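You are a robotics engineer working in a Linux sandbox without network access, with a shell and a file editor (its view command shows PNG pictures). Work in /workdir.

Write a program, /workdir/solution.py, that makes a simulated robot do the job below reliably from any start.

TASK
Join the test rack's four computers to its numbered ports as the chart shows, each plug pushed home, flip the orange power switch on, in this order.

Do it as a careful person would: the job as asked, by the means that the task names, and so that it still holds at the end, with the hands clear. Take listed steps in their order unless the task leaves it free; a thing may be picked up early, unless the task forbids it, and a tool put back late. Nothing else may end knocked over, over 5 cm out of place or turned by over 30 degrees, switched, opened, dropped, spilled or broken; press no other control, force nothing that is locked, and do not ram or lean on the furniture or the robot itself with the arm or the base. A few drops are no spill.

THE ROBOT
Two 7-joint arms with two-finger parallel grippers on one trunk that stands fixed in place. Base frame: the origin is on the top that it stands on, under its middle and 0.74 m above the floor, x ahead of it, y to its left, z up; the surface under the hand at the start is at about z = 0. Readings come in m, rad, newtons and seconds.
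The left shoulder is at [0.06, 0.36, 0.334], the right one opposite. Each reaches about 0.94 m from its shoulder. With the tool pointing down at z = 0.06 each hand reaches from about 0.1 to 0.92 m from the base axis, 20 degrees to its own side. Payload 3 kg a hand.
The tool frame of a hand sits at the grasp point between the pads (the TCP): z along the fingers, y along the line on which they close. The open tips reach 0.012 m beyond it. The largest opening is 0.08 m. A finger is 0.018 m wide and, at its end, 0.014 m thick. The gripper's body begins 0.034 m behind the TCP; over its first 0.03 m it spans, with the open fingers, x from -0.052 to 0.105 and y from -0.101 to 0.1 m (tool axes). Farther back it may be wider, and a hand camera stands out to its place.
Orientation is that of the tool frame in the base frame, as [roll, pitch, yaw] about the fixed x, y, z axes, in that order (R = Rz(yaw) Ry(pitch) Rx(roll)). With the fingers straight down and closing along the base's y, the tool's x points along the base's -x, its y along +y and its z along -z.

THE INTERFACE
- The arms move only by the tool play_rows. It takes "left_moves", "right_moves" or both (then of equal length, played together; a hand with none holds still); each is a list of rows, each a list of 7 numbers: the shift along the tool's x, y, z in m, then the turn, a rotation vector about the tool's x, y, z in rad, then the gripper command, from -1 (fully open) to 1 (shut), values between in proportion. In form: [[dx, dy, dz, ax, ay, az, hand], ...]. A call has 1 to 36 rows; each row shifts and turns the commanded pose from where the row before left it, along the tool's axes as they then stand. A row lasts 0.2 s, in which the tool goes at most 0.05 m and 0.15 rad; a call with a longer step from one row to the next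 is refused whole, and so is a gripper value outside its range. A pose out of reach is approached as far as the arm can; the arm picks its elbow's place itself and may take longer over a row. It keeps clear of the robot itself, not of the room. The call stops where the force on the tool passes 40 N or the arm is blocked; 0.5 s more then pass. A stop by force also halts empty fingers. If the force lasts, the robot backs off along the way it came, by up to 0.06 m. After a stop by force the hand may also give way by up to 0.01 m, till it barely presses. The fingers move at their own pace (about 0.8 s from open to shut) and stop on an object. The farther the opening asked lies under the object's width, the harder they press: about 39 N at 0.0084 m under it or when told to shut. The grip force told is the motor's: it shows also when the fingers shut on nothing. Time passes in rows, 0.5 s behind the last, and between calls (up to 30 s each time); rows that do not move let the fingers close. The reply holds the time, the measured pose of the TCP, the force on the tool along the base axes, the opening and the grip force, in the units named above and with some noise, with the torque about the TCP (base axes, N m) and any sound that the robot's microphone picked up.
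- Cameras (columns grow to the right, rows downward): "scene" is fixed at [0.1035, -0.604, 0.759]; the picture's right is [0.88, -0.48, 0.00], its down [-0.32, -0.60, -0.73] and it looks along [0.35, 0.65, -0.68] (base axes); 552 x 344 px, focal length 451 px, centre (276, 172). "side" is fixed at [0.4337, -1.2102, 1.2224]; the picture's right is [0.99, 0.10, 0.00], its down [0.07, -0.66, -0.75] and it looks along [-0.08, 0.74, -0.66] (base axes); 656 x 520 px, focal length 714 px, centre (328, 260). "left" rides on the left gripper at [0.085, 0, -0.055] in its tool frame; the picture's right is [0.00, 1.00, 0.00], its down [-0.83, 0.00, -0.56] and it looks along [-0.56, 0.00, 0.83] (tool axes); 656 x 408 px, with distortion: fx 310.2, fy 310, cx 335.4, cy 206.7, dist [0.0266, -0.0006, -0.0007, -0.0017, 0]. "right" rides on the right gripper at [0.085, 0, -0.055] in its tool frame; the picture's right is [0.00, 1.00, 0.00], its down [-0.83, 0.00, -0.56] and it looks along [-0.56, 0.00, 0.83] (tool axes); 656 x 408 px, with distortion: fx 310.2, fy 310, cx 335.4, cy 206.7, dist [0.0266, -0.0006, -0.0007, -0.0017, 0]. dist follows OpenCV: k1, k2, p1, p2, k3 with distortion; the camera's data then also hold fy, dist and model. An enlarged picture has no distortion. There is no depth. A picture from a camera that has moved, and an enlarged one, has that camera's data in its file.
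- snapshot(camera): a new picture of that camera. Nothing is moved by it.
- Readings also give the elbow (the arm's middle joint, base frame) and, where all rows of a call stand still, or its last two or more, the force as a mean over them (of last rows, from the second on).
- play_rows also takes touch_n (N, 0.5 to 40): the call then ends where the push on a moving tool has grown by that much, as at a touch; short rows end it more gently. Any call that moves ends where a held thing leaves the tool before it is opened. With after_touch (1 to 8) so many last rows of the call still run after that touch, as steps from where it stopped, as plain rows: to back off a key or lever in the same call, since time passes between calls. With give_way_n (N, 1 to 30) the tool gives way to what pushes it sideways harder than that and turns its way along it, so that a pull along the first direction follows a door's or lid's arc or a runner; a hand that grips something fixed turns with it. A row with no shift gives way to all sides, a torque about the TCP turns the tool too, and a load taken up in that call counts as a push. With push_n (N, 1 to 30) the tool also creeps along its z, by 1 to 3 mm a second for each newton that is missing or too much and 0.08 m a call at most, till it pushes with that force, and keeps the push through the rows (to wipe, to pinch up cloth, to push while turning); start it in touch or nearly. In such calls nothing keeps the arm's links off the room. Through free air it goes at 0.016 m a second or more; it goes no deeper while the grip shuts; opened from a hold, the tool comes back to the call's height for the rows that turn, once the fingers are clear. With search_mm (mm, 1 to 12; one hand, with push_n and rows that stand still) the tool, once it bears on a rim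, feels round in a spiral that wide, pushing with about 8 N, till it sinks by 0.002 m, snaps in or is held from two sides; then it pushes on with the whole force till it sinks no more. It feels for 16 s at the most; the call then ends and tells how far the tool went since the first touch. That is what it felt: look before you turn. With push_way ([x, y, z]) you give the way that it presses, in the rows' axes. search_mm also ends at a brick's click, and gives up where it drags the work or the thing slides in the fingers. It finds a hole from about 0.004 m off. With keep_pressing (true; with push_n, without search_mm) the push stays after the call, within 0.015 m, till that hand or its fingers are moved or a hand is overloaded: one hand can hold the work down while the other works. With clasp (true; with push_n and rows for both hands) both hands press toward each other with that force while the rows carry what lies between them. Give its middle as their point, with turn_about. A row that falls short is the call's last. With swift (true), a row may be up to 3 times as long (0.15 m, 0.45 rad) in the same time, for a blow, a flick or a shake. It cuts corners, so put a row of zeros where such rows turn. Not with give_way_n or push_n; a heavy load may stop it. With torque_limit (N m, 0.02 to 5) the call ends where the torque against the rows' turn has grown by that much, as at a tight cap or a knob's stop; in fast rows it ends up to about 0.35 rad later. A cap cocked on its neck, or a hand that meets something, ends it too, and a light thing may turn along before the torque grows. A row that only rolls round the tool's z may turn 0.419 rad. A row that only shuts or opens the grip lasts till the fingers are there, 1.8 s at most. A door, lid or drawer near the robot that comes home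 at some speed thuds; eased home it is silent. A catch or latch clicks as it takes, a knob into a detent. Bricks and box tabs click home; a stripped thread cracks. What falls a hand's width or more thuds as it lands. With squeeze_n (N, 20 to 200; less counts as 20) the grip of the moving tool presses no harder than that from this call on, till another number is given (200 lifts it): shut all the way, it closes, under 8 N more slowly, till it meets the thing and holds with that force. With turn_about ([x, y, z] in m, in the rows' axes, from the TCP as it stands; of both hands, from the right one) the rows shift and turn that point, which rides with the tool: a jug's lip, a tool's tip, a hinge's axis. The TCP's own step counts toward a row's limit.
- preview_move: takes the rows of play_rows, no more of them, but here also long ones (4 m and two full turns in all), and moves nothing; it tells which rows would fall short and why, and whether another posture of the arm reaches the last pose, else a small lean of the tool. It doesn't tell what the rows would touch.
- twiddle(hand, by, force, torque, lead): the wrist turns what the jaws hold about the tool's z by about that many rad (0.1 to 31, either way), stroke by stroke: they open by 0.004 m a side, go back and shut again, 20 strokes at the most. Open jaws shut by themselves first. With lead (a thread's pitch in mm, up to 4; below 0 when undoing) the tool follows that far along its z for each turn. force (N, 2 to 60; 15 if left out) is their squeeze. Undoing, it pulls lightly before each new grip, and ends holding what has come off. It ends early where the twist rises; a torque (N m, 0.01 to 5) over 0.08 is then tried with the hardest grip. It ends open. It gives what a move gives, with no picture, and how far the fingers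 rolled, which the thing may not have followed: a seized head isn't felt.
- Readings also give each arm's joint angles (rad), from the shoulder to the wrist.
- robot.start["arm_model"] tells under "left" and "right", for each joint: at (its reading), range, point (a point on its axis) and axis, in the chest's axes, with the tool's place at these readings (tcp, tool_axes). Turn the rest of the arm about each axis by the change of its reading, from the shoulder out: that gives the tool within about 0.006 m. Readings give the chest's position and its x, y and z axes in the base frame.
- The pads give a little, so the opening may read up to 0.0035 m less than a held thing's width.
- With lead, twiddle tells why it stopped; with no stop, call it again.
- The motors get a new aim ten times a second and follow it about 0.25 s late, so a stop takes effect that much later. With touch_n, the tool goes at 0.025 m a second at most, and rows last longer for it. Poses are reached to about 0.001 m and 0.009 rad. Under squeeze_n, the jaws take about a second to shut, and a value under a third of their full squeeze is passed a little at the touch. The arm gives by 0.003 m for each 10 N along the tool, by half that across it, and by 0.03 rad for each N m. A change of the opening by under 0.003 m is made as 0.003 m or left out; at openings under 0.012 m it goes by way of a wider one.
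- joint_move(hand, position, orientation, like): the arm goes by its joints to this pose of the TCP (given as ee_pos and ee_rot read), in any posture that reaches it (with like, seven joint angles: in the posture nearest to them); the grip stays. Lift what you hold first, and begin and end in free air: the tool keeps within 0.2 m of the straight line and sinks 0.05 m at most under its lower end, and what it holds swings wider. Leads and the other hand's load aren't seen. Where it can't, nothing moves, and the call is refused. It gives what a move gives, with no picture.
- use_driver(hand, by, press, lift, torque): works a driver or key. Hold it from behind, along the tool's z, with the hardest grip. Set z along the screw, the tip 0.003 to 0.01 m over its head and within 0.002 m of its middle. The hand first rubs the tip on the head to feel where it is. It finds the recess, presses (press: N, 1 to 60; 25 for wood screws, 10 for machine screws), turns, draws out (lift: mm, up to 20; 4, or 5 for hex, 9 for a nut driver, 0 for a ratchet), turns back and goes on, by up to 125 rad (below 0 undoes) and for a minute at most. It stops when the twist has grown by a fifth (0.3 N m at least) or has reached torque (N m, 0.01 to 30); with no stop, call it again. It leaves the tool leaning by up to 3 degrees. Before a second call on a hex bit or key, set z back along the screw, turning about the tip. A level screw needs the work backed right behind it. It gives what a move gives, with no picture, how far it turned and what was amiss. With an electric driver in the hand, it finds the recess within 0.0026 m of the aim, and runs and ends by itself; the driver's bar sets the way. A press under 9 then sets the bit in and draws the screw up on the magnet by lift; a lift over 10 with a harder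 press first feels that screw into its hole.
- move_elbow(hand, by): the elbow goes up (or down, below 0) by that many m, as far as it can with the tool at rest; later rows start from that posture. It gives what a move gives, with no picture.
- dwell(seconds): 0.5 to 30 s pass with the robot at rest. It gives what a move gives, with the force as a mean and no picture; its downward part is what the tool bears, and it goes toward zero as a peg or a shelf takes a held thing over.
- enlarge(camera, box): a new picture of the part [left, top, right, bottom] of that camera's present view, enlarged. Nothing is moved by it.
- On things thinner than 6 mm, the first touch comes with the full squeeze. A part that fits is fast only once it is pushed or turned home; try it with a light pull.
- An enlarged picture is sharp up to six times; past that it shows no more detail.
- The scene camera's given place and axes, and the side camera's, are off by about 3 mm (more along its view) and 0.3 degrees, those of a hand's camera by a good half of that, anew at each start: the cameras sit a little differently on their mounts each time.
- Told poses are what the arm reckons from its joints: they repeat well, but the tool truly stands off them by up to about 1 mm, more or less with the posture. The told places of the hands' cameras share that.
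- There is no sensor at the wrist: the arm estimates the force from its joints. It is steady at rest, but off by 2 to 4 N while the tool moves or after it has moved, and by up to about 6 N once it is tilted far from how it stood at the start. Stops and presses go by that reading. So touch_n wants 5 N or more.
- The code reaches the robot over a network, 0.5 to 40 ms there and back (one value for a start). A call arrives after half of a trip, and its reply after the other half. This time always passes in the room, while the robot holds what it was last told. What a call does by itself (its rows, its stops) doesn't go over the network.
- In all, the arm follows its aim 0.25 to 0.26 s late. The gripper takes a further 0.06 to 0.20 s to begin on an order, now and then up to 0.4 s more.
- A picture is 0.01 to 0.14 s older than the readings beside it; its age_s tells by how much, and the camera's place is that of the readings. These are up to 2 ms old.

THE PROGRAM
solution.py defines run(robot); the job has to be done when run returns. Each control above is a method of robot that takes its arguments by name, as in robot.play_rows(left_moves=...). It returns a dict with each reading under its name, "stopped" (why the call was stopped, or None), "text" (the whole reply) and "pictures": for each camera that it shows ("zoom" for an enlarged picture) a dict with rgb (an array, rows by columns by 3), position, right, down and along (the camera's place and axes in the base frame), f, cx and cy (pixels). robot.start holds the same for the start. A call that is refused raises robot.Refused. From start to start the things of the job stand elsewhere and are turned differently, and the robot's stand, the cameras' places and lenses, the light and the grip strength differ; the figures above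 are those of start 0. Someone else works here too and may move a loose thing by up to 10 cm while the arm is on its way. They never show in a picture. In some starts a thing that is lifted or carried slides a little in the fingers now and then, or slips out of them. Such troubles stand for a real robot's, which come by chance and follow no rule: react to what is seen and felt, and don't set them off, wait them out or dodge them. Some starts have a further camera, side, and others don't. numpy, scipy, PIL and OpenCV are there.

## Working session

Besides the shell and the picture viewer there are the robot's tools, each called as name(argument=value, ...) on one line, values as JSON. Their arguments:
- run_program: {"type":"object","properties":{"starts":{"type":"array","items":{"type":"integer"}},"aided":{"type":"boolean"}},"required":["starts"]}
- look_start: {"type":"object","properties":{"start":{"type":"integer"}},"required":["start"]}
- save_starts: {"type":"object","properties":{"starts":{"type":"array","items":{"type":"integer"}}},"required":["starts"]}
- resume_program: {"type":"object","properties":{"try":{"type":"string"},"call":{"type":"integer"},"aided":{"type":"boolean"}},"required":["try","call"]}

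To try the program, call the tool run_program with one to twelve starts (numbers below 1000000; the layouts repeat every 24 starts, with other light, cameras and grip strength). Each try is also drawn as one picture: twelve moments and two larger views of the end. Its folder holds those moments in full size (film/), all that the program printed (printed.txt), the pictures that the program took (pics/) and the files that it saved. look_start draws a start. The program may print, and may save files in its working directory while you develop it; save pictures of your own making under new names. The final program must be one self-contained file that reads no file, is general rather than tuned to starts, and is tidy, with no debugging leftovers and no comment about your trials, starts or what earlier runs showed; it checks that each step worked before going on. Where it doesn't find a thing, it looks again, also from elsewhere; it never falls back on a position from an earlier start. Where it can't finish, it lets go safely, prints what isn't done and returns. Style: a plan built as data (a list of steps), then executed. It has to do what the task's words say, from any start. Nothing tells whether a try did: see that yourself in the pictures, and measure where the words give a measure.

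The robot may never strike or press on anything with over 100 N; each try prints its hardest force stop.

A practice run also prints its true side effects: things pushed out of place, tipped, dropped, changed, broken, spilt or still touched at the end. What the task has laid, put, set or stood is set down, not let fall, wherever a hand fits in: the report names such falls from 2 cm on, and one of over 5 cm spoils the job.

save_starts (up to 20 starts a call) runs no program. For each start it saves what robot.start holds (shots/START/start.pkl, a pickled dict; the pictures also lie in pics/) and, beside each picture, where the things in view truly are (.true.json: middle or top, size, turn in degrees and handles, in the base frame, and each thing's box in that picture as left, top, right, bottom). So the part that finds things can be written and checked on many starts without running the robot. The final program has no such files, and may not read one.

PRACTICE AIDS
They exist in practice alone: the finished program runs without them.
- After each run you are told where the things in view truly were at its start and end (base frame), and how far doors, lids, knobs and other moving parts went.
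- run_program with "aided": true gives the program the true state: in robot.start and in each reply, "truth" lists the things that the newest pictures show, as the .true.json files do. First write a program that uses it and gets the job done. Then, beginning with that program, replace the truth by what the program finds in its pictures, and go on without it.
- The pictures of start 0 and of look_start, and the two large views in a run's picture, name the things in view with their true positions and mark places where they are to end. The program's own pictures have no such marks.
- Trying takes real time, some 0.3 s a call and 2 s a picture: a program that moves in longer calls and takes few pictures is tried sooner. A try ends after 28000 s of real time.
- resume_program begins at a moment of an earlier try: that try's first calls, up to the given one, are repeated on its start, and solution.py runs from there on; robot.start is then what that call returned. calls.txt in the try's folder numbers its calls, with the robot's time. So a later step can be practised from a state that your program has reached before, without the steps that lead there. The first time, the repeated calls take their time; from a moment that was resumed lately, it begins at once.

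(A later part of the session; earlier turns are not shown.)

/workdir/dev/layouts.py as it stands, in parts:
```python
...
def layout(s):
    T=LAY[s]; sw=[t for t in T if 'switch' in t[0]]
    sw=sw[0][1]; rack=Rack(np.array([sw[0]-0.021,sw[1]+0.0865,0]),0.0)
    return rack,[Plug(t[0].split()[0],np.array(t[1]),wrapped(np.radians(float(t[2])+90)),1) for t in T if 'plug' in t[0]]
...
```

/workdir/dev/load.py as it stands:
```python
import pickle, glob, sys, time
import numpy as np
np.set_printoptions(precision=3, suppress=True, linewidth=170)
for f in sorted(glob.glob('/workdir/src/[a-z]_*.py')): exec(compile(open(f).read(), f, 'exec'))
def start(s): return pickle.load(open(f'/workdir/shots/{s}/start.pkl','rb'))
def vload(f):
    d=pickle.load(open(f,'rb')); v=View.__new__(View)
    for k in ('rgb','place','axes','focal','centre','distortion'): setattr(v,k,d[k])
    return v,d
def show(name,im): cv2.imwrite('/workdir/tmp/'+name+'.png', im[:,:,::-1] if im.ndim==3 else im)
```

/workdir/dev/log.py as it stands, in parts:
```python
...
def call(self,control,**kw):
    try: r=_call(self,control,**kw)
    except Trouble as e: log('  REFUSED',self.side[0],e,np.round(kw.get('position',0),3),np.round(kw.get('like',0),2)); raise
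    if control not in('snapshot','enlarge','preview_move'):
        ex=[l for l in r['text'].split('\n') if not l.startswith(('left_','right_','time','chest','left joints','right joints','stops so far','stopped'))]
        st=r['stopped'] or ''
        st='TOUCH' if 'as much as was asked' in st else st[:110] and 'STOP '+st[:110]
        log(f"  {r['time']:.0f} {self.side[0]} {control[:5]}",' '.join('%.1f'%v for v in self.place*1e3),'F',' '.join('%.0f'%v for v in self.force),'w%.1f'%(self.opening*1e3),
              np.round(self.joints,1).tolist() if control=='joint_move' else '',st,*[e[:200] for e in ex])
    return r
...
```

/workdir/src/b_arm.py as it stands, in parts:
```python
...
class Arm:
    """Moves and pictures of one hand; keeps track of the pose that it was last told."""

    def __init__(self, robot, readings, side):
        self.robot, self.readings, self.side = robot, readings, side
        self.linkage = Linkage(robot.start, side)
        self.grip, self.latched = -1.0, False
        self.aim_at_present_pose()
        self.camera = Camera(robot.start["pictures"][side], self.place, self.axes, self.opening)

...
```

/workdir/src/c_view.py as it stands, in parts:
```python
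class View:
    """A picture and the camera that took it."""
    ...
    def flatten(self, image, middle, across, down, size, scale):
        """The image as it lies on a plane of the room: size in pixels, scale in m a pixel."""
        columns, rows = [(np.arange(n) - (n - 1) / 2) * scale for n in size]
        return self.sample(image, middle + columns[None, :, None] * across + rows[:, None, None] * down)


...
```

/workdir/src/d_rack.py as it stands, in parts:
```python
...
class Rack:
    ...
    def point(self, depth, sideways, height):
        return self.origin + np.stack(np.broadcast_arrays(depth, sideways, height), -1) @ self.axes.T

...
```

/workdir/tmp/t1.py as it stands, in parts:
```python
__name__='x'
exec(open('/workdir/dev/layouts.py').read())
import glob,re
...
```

View /workdir/tmp/m.png

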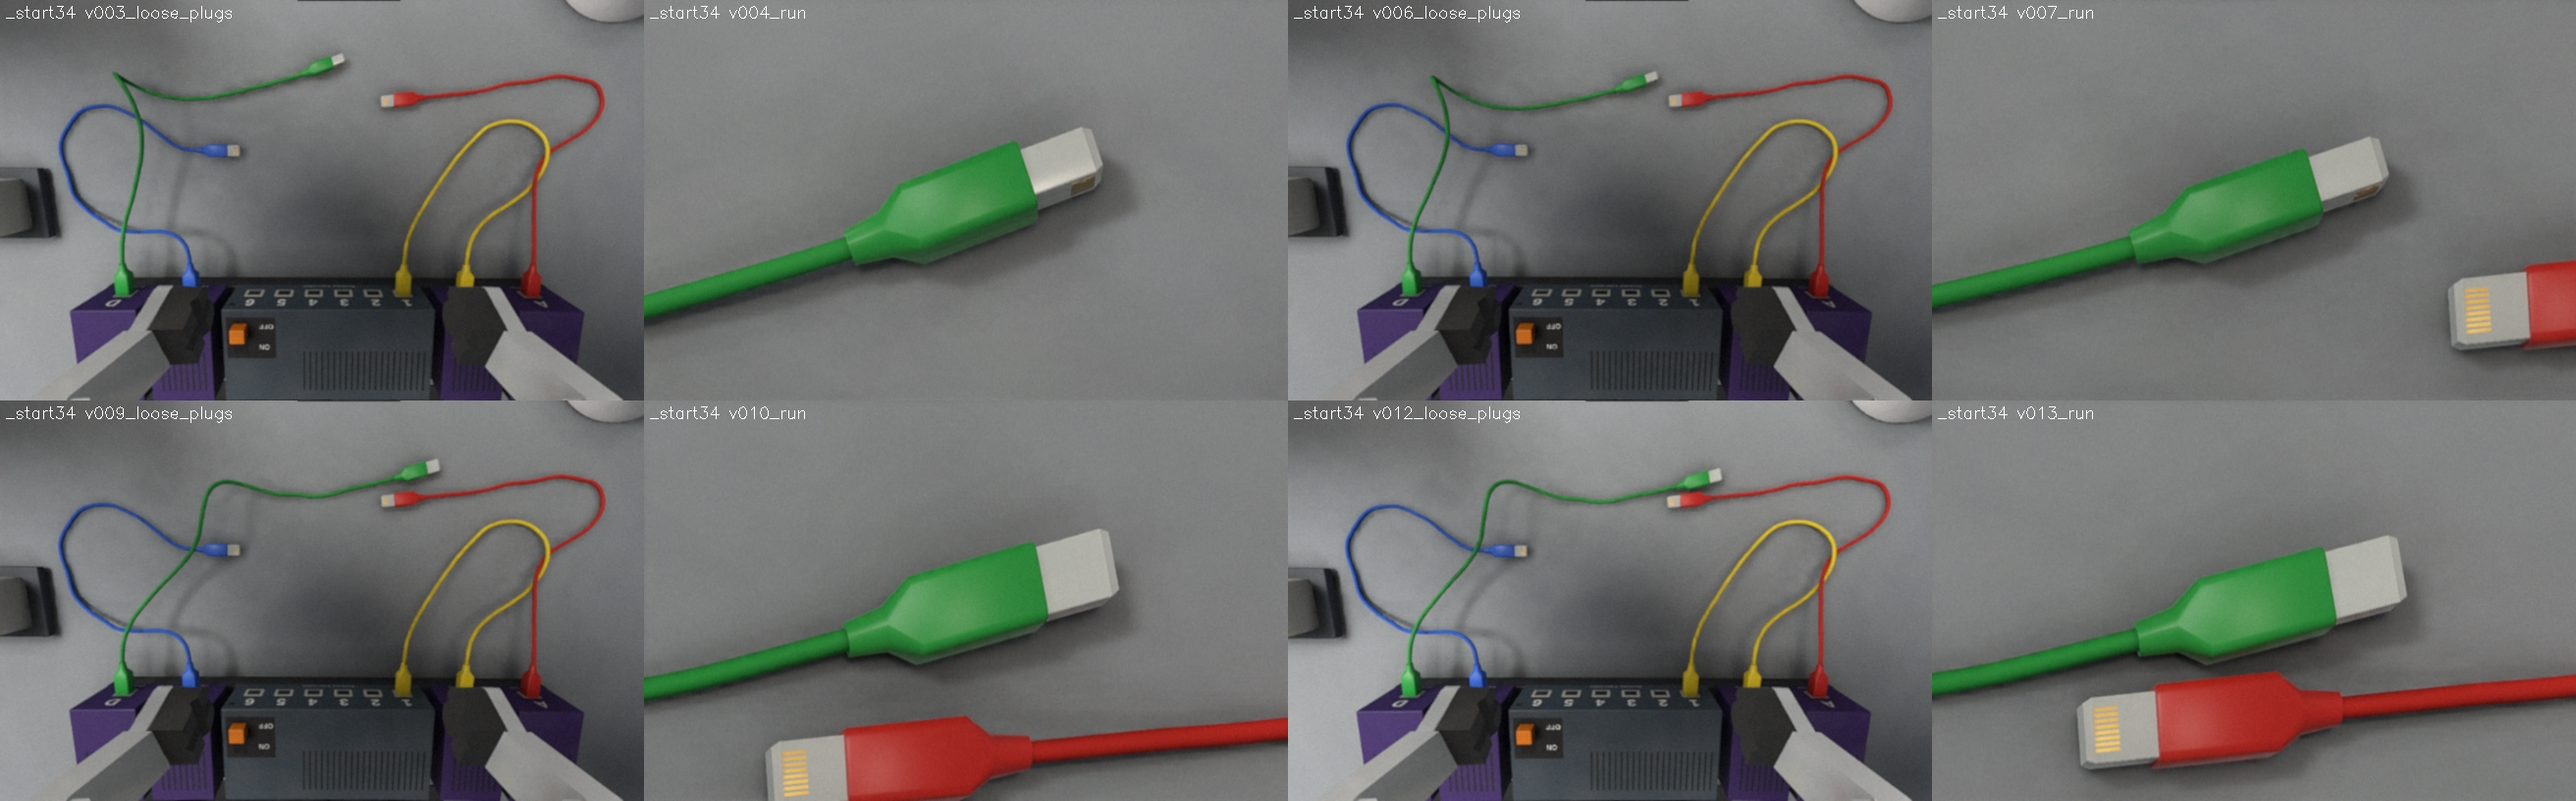

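```bash
cd /workdir && cat > tmp/t2.py <<'E'
__name__='x'
exec(open('/workdir/dev/layouts.py').read())
ims=[]
for s in range(24):
    st=start(s); p=st['pictures']['scene']
    v=View(p,np.array(p['position']),np.array([p[k] for k in('right','down','along')]))
    rack,P=layout(s)
    im=v.flatten(v.rgb,rack.point(-0.15,0,0.003),-rack.left,-rack.inward,(400,180),0.002).copy()
    cv2.putText(im,str(s),(3,15),0,0.5,(255,255,255),1); ims.append(im)
show('m',np.vstack([np.hstack(ims[i*4:i*4+4]) for i in range(6)]))
E
python tmp/t2.py
```

```text
(no output)
```

View /workdir/tmp/m.png

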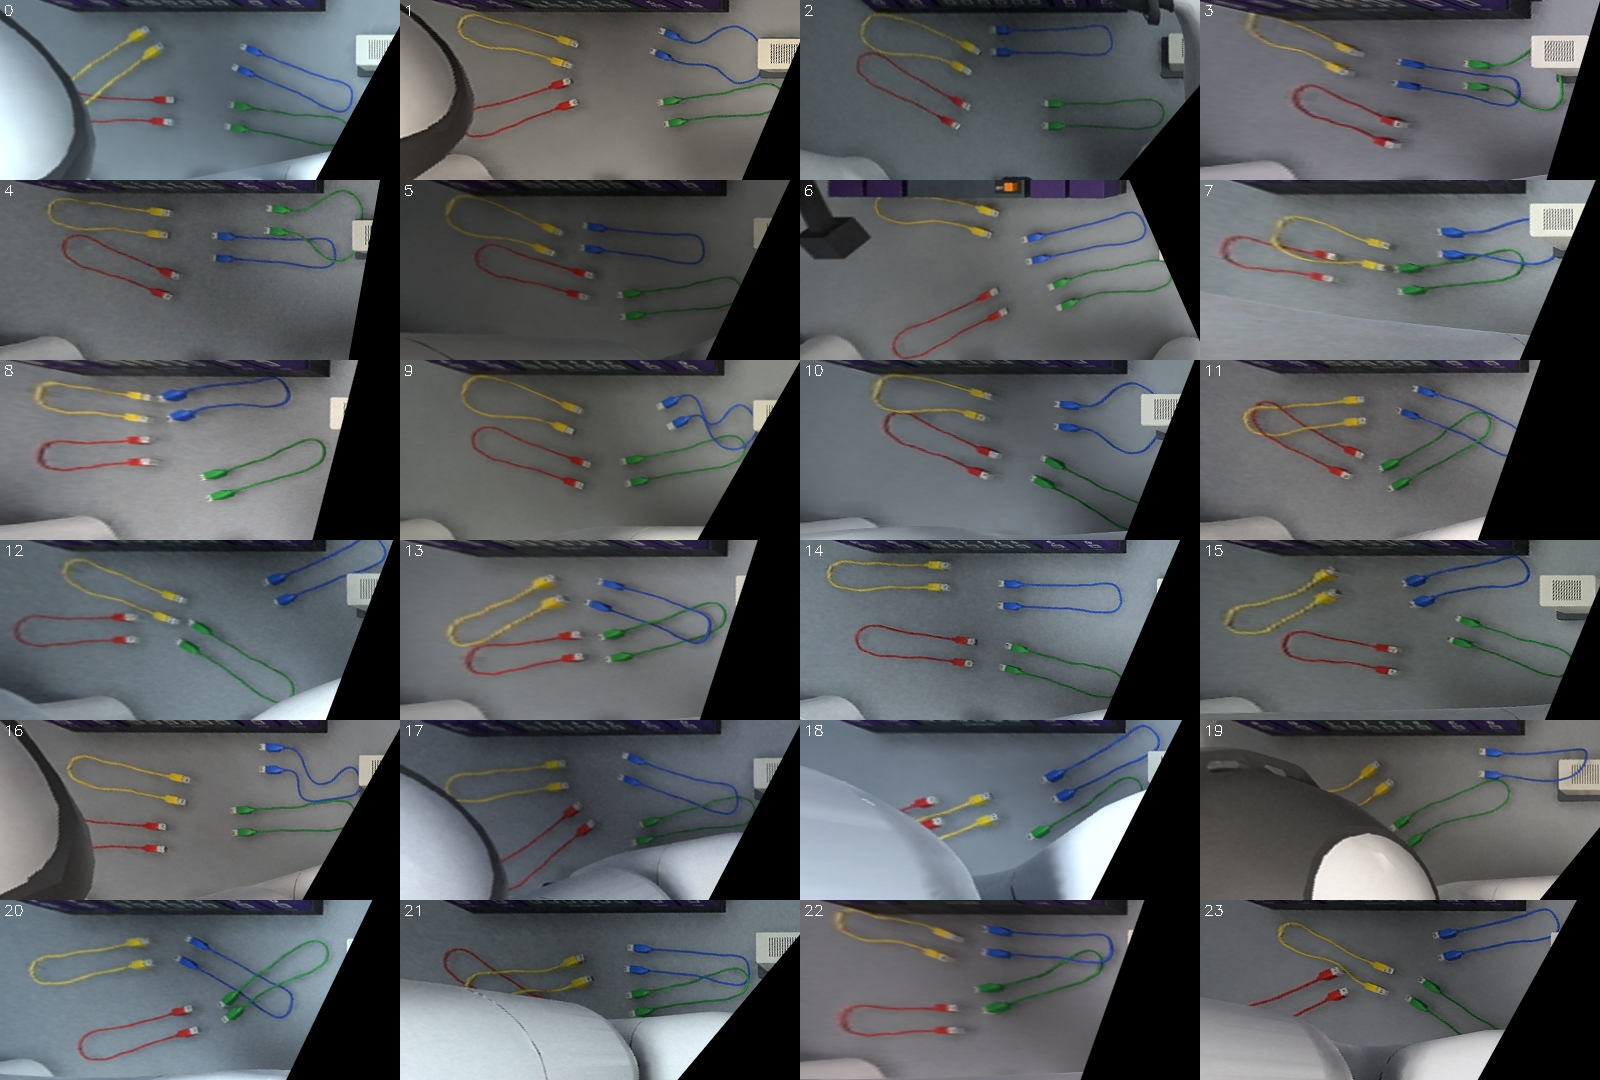

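```bash
cd /workdir; ls; ls src dev; wc -l src/*; ls -d runs/* | tail -3; cat dev/build.sh; cat dev/ed.py
```

```text
dev
pics
runs
shots
solution.py
src
start0
tmp
dev:
build.sh
cam.py
e1.py
e10.py
e11.py
e12.py
e13.py
e14.py
e15.py
e16.py
e17.py
e2.py
e3.py
e4.py
e5.py
e6.py
e7.py
e8.py
e9.py
ed.py
f1.py
k1.py
kin.py
layouts.py
lg.sh
lib0.py
lib1.py
load.py
log.py
m1.py
m2.py
m3.py
m4.py
m5.py
mkexp.py
mont.py
rec.py
sum.py
t_cal.py
t_det.py
t_flow.py
t_head.py
t_lay.py
t_pitch.py
t_pitch2.py
t_plan.py
t_plug.py
top.py
vm.py

src:
a_head.py
b_arm.py
c_view.py
d_rack.py
e_plug.py
f_room.py
g_job.py
  110 src/a_head.py
  237 src/b_arm.py
  112 src/c_view.py
  159 src/d_rack.py
  179 src/e_plug.py
  165 src/f_room.py
  448 src/g_job.py
 1410 total
runs/024_start34
runs/025_start34
runs/026_start34
#!/bin/bash
cd /workdir; cat src/[a-z]_*.py "$@" > solution.py; python -c "import ast;ast.parse(open('/workdir/solution.py').read())"; wc -l solution.py
def sub(p,a,b,new):
    s=open(p).read(); i=s.index(a); j=s.index(b,i) if b else len(s)
    open(p,'w').write(s[:i]+new+s[j:])
def rep(p,a,b):
    s=open(p).read(); assert s.count(a)==1,(p,s.count(a),a); open(p,'w').write(s.replace(a,b))
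H,B,C,D,E,F,G=['/workdir/src/%s.py'%n for n in 'a_head b_arm c_view d_rack e_plug f_room g_job'.split()]
```

```bash
cd /workdir; cat src/a_head.py src/b_arm.py src/c_view.py
```

```text
"""Patch a test rack's computers to its ports as the chart shows, then switch it on."""
import re
from dataclasses import dataclass, replace
from itertools import combinations, product

import cv2
import numpy as np
from scipy.optimize import least_squares, linear_sum_assignment, minimize
from scipy.spatial.transform import Rotation

UP = np.array([0.0, 0.0, 1.0])
NOWHERE = np.full((1, 3), 10.0)

# The rack: jacks along its face (left is positive), their height and their frame.
JACK_SIDEWAYS = np.array([215, 146, 80, 48, 16, -16, -48, -80, -146, -215]) * 1e-3
COMPUTER_JACKS = (0, 1, 8, 9)
PORT_JACKS = (2, 3, 4, 5, 6, 7)
JACK_HEIGHT = 0.048
FRAME_OUTER = (0.0095, 0.0075)
FRAME_INNER = (0.0063, 0.0043)
LABEL_HEIGHT = 0.069
RACK_TOP = 0.084
SWITCH_TOP = 0.095
SWITCH_MIDWAY = 0.03

# The leads: their colours, how far apart their ends may be, how far a plugged-in one stands out,
# and the arc on which a plug swings when it is pushed sideways.
LEAD_HUES = {"red": 0, "yellow": 48, "green": 128, "blue": 222}
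LEAD_SPAN = 0.33
LOOP_REACH = 0.235
SWING_RADIUS = 0.17

# A plug, measured from its middle: nose ahead, boot, taper and cable behind.
NOSE_TIP = 0.0235
BOOT_FRONT = 0.0105
BOOT_REAR = -0.0105
TAPER_END = -0.0175
PLUG_TAIL = -0.0235
PLUG_WIDTH = 0.014
PLUG_HEIGHT = 0.012
CONTACTS = np.array([0.0197, 0, 0.004])
CONTACT_PITCH = 0.00102
CONTACT_LENGTH = 0.0043

# The hand, in tool axes.
FINGER_HALF_WIDTH = 0.009
FINGER_THICKNESS = 0.0145
FINGER_TIP = 0.012
HAND_BODY = np.array([[x, y, -0.035] for x in (-0.018, 0.018) for y in np.linspace(-0.101, 0.101, 13)]
                     + [[x, y, -0.065] for x in (-0.029, 0.029) for y in (-0.102, 0.102)]
                     + [[-0.052, y, z] for y in (-0.032, 0.032) for z in (-0.047, -0.06)]
                     + [[x, y, z] for x, z in ((0.075, -0.047), (0.105, -0.062)) for y in (-0.016, 0.016)])

# Ways of working.
CARRY_HEIGHT = 0.074
STAND_OFF = 0.062
SEATED_DEPTH = 0.0125
HOME_GAP = 0.003
WORK_DEPTHS = (-0.255, -0.115)
HOOK_HEIGHT = 0.007
PLUG_GAP = 0.004
ATTEMPTS = 4


class Trouble(Exception):
    """A step did not go as planned; the caller may try another way."""


SETBACKS = (Trouble, ArithmeticError, LookupError, ValueError, cv2.error)


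def turn(vector):
    return cv2.Rodrigues(np.asarray(vector, float))[0]


def turn_between(first, second):
    """Rotation vector, in base axes, that takes one orientation to another."""
    return Rotation.from_matrix(second @ first.T).as_rotvec()


def tool_axes(heading, tilt=0.0, roll=0.0):
    """Fingers down, camera behind; tilt leans the fingers ahead, roll lifts the left side."""
    return turn([0, 0, heading]) @ turn([roll, 0, 0]) @ turn([0, -tilt, 0]) @ np.diag([-1.0, 1, -1])


def finger_points(opening):
    """Corners of both fingers, at their tips and further up, in tool axes."""
    return np.array([[x, side * (opening / 2 + out), z] for x in (-FINGER_HALF_WIDTH, FINGER_HALF_WIDTH)
                     for side in (1, -1) for out, z in ((0, FINGER_TIP), (FINGER_THICKNESS, FINGER_TIP),
                                                        (FINGER_THICKNESS, 0), (0.026, -0.03))])


def level(angle):
    return np.array([np.cos(angle), np.sin(angle), 0.0])


def raised(place):
    return np.r_[place[:2], CARRY_HEIGHT]


def wrapped(angle):
    return (angle + np.pi) % (2 * np.pi) - np.pi


def peak_offset(before, peak, after):
    """Place of a sampled maximum between its neighbours."""
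    bend = before - 2 * peak + after
    return 0.5 * (before - after) / bend if bend < 0 else 0.0


class Linkage:
    """Kinematics of one arm, and the choice of a roomy posture for a pose."""

    def __init__(self, start, side):
        model = start["arm_model"][side]
        chest, origin = np.array(start["chest axes"]).T, np.array(start["chest position"])
        self.rest = np.array(model["at"])
        self.axes = np.array(model["axis"]) @ chest.T
        self.axes /= np.linalg.norm(self.axes, axis=1)[:, None]
        self.points = np.array(model["point"]) @ chest.T + origin
        self.tcp = chest @ model["tcp"] + origin
        self.tool = Rotation.from_matrix(chest @ np.array(model["tool_axes"]).T).as_matrix()
        self.low, self.high = np.array(model["range"]).T
        self.sign = 1 if side == "left" else -1
        self.shoulder = self.points[0]
        self.known, self.refused = {}, []

    def forward(self, joints):
        """Place and axes of the tool, the Jacobian, and a point on each joint."""
        axes, points = np.empty((7, 3)), np.empty((7, 3))
        spin, shift = np.eye(3), np.zeros(3)
        for i in range(7):
            axes[i], points[i] = spin @ self.axes[i], spin @ self.points[i] + shift
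            spin = spin @ turn(self.axes[i] * (joints[i] - self.rest[i]))
            shift = points[i] - spin @ self.points[i]
        place = spin @ self.tcp + shift
        jacobian = np.vstack([np.cross(axes, place - points).T, 0.3 * axes.T])
        return place, spin @ self.tool, jacobian, points

    def solve(self, joints, place, axes=None, fixed=None):
        """Nearby joints that reach a place, and an orientation if one is given; or None."""
        for _ in range(20):
            now, now_axes, jacobian, _ = self.forward(joints)
            error = np.r_[place - now, np.zeros(3) if axes is None else 0.3 * turn_between(now_axes, axes)]
            if axes is None:
                jacobian[3:] *= 0.003
            if np.linalg.norm(error) < 3e-4:
                return joints
            if fixed is not None:
                jacobian[:, fixed] = 0
            step = jacobian.T @ np.linalg.solve(jacobian @ jacobian.T + 1e-5 * np.eye(6), error)
            joints = np.clip(joints + step * min(1, 0.5 / abs(step).max()), self.low, self.high)
        return None

    def awkwardness(self, joints):
        """Grows near joint ends, singular postures, the mast, the arm's base, the sides and refused postures."""
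        place, axes, jacobian, points = self.forward(joints)
        margin = np.minimum(joints - self.low, self.high - joints)
        share = np.linspace(0, 1, 6)[:, None]
        links = np.vstack([points[3] + share * (points[4] - points[3]), points[2], points[6]])
        hand = place + HAND_BODY @ axes.T
        mast = min(np.hypot(*links[:, :2].T).min(), np.hypot(*hand[:, :2].T).min() + 0.08)
        from_bases = [np.hypot(part[:, 0] - self.shoulder[0], abs(part[:, 1]) - abs(self.shoulder[1])).min()
                      for part in (hand, links[4:6])]
        outward = (self.sign * links[:, 1]).max() - abs(self.shoulder[1])
        crowding = np.maximum(0, [0.16 - mast, 2 * (0.135 - from_bases[0]), 0.2 - from_bases[1], outward - 0.03])
        return (np.sum(0.05 / (margin + 0.01)) + 0.3 * joints[4] ** 2 + 0.3 * joints[2] ** 2
                + 0.004 / np.linalg.svd(jacobian, compute_uv=False)[-1] + 1000 * crowding @ crowding
                + sum(4 * np.exp(-4 * np.sum((joints - other)[:6] ** 2)) for other in self.refused))

    def avoid(self, joints):
        self.known, self.refused = {}, [*self.refused, joints]

    def postures(self, place, axes):
        """(cost, joints) of the postures that reach a pose."""
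        key = tuple(np.r_[place, axes.ravel()].round(4))
            reach = np.arctan2(*(place - self.shoulder)[1::-1])
            heading = np.arctan2(-axes[1, 0], -axes[0, 0])
            self.known[key] = []
            for wrist in np.linspace(-1.2, 1.2, 9):
                last = wrapped(self.sign * (heading - reach) - wrist + 0.8) - 0.8
                seed = np.clip([-self.sign * reach, 0.3, 0, 2.5, wrist, 0.3, last], self.low, self.high)
                joints = self.solve(seed, place, axes, fixed=4)
                if joints is not None:
                    self.known[key].append((self.awkwardness(joints), joints))

    def approaches(self, place, axes):
        """(cost, joints) of the postures over a pose from which the tool can go down to it."""
        ways = [(cost, joints, self.solve(joints, place, axes, fixed=4))
                for cost, joints in self.postures(raised(place), axes)]
        return [(max(cost, self.awkwardness(low)), joints) for cost, joints, low in ways if low is not None]

    def chain(self, first, last):
        """Cost and postures of the easiest way between two poses that turns the hand the short way round."""
        ways = [(cost + later + 0.1 * np.sum((end - start) ** 2), (start, end))
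                for (cost, start), (later, end) in product(self.approaches(*first), self.approaches(*last))
                if abs((end - start) @ [1, 0, 1, 0, -1, 0, -1]) < 3.4]
        return min(ways, key=lambda way: way[0], default=(np.inf, None))


class Arm:
    """Moves and pictures of one hand; keeps track of the pose that it was last told."""

    def __init__(self, robot, readings, side):
        self.robot, self.readings, self.side = robot, readings, side
        self.linkage = Linkage(robot.start, side)
        self.grip, self.latched = -1.0, False
        self.aim_at_present_pose()
        self.camera = Camera(robot.start["pictures"][side], self.place, self.axes, self.opening)

    @property
    def place(self):
        return np.array(self.readings[self.side + "_ee_pos"])

    @property
    def axes(self):
        return Rotation.from_euler("xyz", self.readings[self.side + "_ee_rot"]).as_matrix()

    @property
    def joints(self):
        return np.array(self.readings[self.side + "_joint angles"])

    @property
    def force(self):
        return np.array(self.readings[self.side + "_contact_force"])

    @property
    def opening(self):
        return self.readings[self.side + "_width"]

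    def aim_at_present_pose(self):
        self.aim, self.aim_axes = self.place, self.axes

    def call(self, control, **arguments):
        try:
            reply = getattr(self.robot, control)(**arguments)
        except self.robot.Refused as refusal:
            raise Trouble(f"{control} was refused: {refusal}") from None
        self.readings.update(reply)
        for sound in re.findall(r"\b(snap|pop)\b", reply["text"]):
            self.latched = sound == "snap"
        return reply

    def play(self, rows, **options):
        reply = self.call("play_rows", **{self.side + "_moves": rows}, **options)
        short = "out of reach" in reply["text"]
        if reply["stopped"] or short or "push_n" in options:
            self.aim_at_present_pose()
        if short:
            raise Trouble("a move fell short")
        return reply

    def line(self, place, axes=None, step=0.02, **options):
        """Straight move of the tool; returns the reply."""
        axes = self.aim_axes if axes is None else axes
        shift, spin = place - self.aim, self.aim_axes.T @ turn_between(self.aim_axes, axes)
        count = int(np.ceil(max(np.linalg.norm(shift) / step, np.linalg.norm(spin) / 0.08, 1)))
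        count = min(count, 36)
        rows = [[*((self.aim_axes @ turn(spin * i / count)).T @ shift / count).tolist(),
                 *(spin / count).tolist(), self.grip] for i in range(count)]
        self.aim, self.aim_axes = np.array(place), axes
        return self.play(rows, **options)

    def rest(self, rows=1, **options):
        return self.play([[0.0] * 6 + [self.grip]] * rows, **options)

    def set_opening(self, width):
        grip = float(1 - width / 0.04)
        if grip != self.grip:
            self.grip = grip
            self.rest()

    def travel(self, place, axes, room, slack=0.12, like=None):
        """Move by the joints into a roomy posture, the hand clear of the room and near the straight way."""
        near, weight = (self.joints, 0.05) if like is None else (like, 1.0)
        options = sorted(self.linkage.postures(place, axes),
                         key=lambda item: item[0] + weight * np.sum((item[1] - near) ** 2))
        for _, joints in options[:6]:
            stations = self.stations(self.joints, joints, room, slack)
            if stations is None:
                continue
            goals = [self.linkage.forward(station)[:2] for station in stations[:-1]] + [(place, axes)]
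            try:
                stopped = any(self.joint_move(station, *goal)["stopped"] for station, goal in zip(stations, goals))
            except Trouble:
                continue
            if stopped:
                self.aim_at_present_pose()
                raise Trouble("the arm was stopped on its way")
            return
        raise Trouble("the arm finds no way to that pose")

    def joint_move(self, joints, place, axes):
        try:
            reply = self.call("joint_move", hand=self.side, position=place.tolist(), like=joints.tolist(),
                              orientation=Rotation.from_matrix(axes).as_euler("xyz").tolist())
        except Trouble:
            self.linkage.avoid(joints)
            raise
        self.aim, self.aim_axes = np.array(place), axes
        return reply

    def stations(self, first, last, room, slack, depth=0):
        """Postures between which plain joint moves are safe; None if none are found."""
        shares = np.linspace(0, 1, 9 + 2 * int(4 * abs(last - first).max()))[:, None]
        way = first + shares * (last - first)
        poses = [self.linkage.forward(joints)[:2] for joints in way]
        places = np.array([place for place, _ in poses])
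        clear, low = np.transpose([(room.clearance(*pose, self.opening), pose[0][2]) for pose in poses])
        crowded = np.array([self.linkage.awkwardness(joints) for joints in way])
        straight = places[0] + shares * (places[-1] - places[0])
        if (clear.min() > min(0.012, clear[0] - 0.002, clear[-1] - 0.002)
                and low.min() > min(low[0], low[-1]) - slack / 4
                and crowded.max() < max(crowded[0], crowded[-1]) + 1.5
                and np.linalg.norm(places - straight, axis=1).max() < slack):
            return [last]
        if depth == 4:
            return None
        half = len(way) // 2
        place = straight[half] + UP * min(slack / 4, 0.1 * abs(last - first).max())
        axes = turn(turn_between(poses[0][1], poses[-1][1]) / 2) @ poses[0][1]
        middles = [self.linkage.solve(way[half], place, wanted) for wanted in (axes, None)]
        for middle in sorted((joints for joints in middles if joints is not None), key=self.linkage.awkwardness):
            before = self.stations(first, middle, room, slack, depth + 1)
            after = before and self.stations(middle, last, room, slack, depth + 1)
            if after:
                return before + after
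        return None

    def view(self, picture=None):
        return self.camera.view(self.place, self.axes, picture)

    def look(self):
        return self.view(self.call("snapshot", camera=self.side)["pictures"][self.side])

    def look_closer(self, point, width):
        """Enlarged picture, so many pixels wide, round a point of the room."""
        whole = self.view()
        size = np.array(whole.rgb.shape[1::-1])
        half = size * width / size[0] / 2
        middle = np.clip(whole.pixels(point), half, size - half)
        box = [int(edge) for edge in (*(middle - half), *(middle + half))]
        return self.view(self.call("enlarge", camera=self.side, box=box)["pictures"]["zoom"])


class View:
    """A picture and the camera that took it."""

    def __init__(self, picture, place, axes):
        self.rgb, self.place, self.axes = picture["rgb"], place, axes
        self.focal = np.array([picture["f"], picture.get("fy", picture["f"])])
        self.centre = np.array([picture["cx"], picture["cy"]]) - 0.5
        self.distortion = np.array(picture.get("dist", np.zeros(5)), float)

    def pixels(self, points):
        local = (np.asarray(points) - self.place) @ self.axes.T
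        depth = np.maximum(local[..., 2], 1e-4)
        x, y = np.clip(local[..., 0] / depth, -3, 3), np.clip(local[..., 1] / depth, -3, 3)
        k1, k2, p1, p2, k3 = self.distortion
        square = x * x + y * y
        radial = 1 + square * (k1 + square * (k2 + square * k3))
        bent = np.stack([x * radial + 2 * p1 * x * y + p2 * (square + 2 * x * x),
                         y * radial + 2 * p2 * x * y + p1 * (square + 2 * y * y)], -1)
        return bent * self.focal + self.centre

    def ray(self, pixel):
        flat = ((np.asarray(pixel, float) - self.centre) / self.focal).reshape(1, 1, 2)
        return np.r_[cv2.undistortPoints(flat, np.eye(3), self.distortion).ravel(), 1] @ self.axes

    def on_plane(self, direction, point, normal):
        return self.place + direction * ((point - self.place) @ normal) / (direction @ normal)

    def shows(self, points, border=0):
        pixels = self.pixels(points)
        size = np.array(self.rgb.shape[1::-1]) - 1
        return np.all((pixels >= border) & (pixels <= size - border), axis=-1)

    def sample(self, image, points):
        return sample(image, self.pixels(points))

    def flatten(self, image, middle, across, down, size, scale):
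        """The image as it lies on a plane of the room: size in pixels, scale in m a pixel."""
        columns, rows = [(np.arange(n) - (n - 1) / 2) * scale for n in size]
        return self.sample(image, middle + columns[None, :, None] * across + rows[:, None, None] * down)


def sample(image, pixels):
    where = np.atleast_2d(pixels[..., 0]).astype(np.float32), np.atleast_2d(pixels[..., 1]).astype(np.float32)
    return cv2.remap(image, *where, cv2.INTER_LINEAR).reshape(pixels.shape[:-1] + image.shape[2:])


def log_brightness(rgb, blur=0.7):
    return cv2.GaussianBlur(np.log(rgb.astype(np.float32).mean(2) + 8), (0, 0), blur)


def best_match(scores):
    """Highest score of a map and its (column, row), between pixels; None on the map's rim."""
    _, best, _, (column, row) = cv2.minMaxLoc(scores)
    if not (0 < column < scores.shape[1] - 1 and 0 < row < scores.shape[0] - 1):
        return best, None
    return best, np.array([column + peak_offset(*scores[row, column - 1:column + 2]),
                           row + peak_offset(*scores[row - 1:row + 2, column])])


# Edges of a dark finger pad: tool x, distance out from its gripping face, tool z; in mm.
PAD_EDGES = np.array([[[8.8, -1.1, 9.7], [8.8, 9.0, 9.8]], [[8.8, 9.0, 9.8], [8.8, 9.3, -5.5]],
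                      [[8.8, 8.0, -5.7], [-8.8, 8.3, -5.4]], [[-8.8, 8.3, -5.4], [-8.8, 0, -5.2]],
                      [[-8.8, 0, -5.2], [-8.8, 0, 1.3]]]) * 1e-3


class Camera:
    """A hand's camera. Its told place on the hand is corrected by what it sees of known things."""

    def __init__(self, picture, place, axes, opening):
        self.picture, self.change, self.pads = picture, np.zeros(6), None
        self.told_place = axes.T @ (picture["position"] - place)
        self.told_axes = np.array([picture[key] for key in ("right", "down", "along")]) @ axes
        self.opening = opening
        for _ in range(3):
            self.pads = self.spot_pads()
            self.adjust()

    def view(self, place, axes, picture=None):
        """The view from a pose of the tool."""
        return View(picture or self.picture, place + axes @ (self.told_place + self.change[:3]),
                    turn(self.change[3:]) @ self.told_axes @ axes.T)

    def pad_outlines(self, onward=0.0):
        """Pixels along the edges of both pads."""
        share = onward + np.linspace(0.12, 0.88, 12)[:, None]
        outline = (PAD_EDGES[:, :1] + share * np.diff(PAD_EDGES, axis=1) + [0, self.opening / 2, 0]).reshape(-1, 3)
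        return self.view(np.zeros(3), np.eye(3)).pixels([outline, outline * [1, -1, 1]])

    def spot_pads(self):
        """Pixels of the middles of both pads' outlines in the first picture, or None."""
        bright, seen = log_brightness(self.picture["rgb"]), []
        shifts = np.stack(np.meshgrid(*[np.arange(-36.0, 37)] * 2), -1)
        for side, pixels, onward in zip((1, -1), self.pad_outlines(), self.pad_outlines(0.01)):
            outward = side * (onward - pixels)[:, ::-1] * [1, -1] / np.linalg.norm(onward - pixels, axis=1)[:, None]
            contrast = sum(np.tanh(2 * (sample(bright, shifts + pixel + out) - sample(bright, shifts + pixel - out)))
                           for pixel, out in zip(pixels, outward)) / len(pixels)
            score, where = best_match(contrast.astype(np.float32))
            if where is None or score < 0.25:
                return None
            seen.append(pixels.mean(0) + where + shifts[0, 0])
        return np.array(seen)

    def adjust(self, misses=lambda unknowns: [], guess=()):
        """Fit the camera's place, with further unknowns, to the pads and to further misses in pixels."""
        def all_misses(values):
            self.change = values[:6]
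            pads = [] if self.pads is None else self.pad_outlines().mean(1) - self.pads
            return np.r_[self.change / np.repeat([0.003, 0.006], 3), np.ravel(pads), np.ravel(misses(values[6:]))]

        values = least_squares(all_misses, np.r_[self.change, guess], loss="soft_l1", x_scale=1e-3).x
        self.change = values[:6]
        return values[6:]
```

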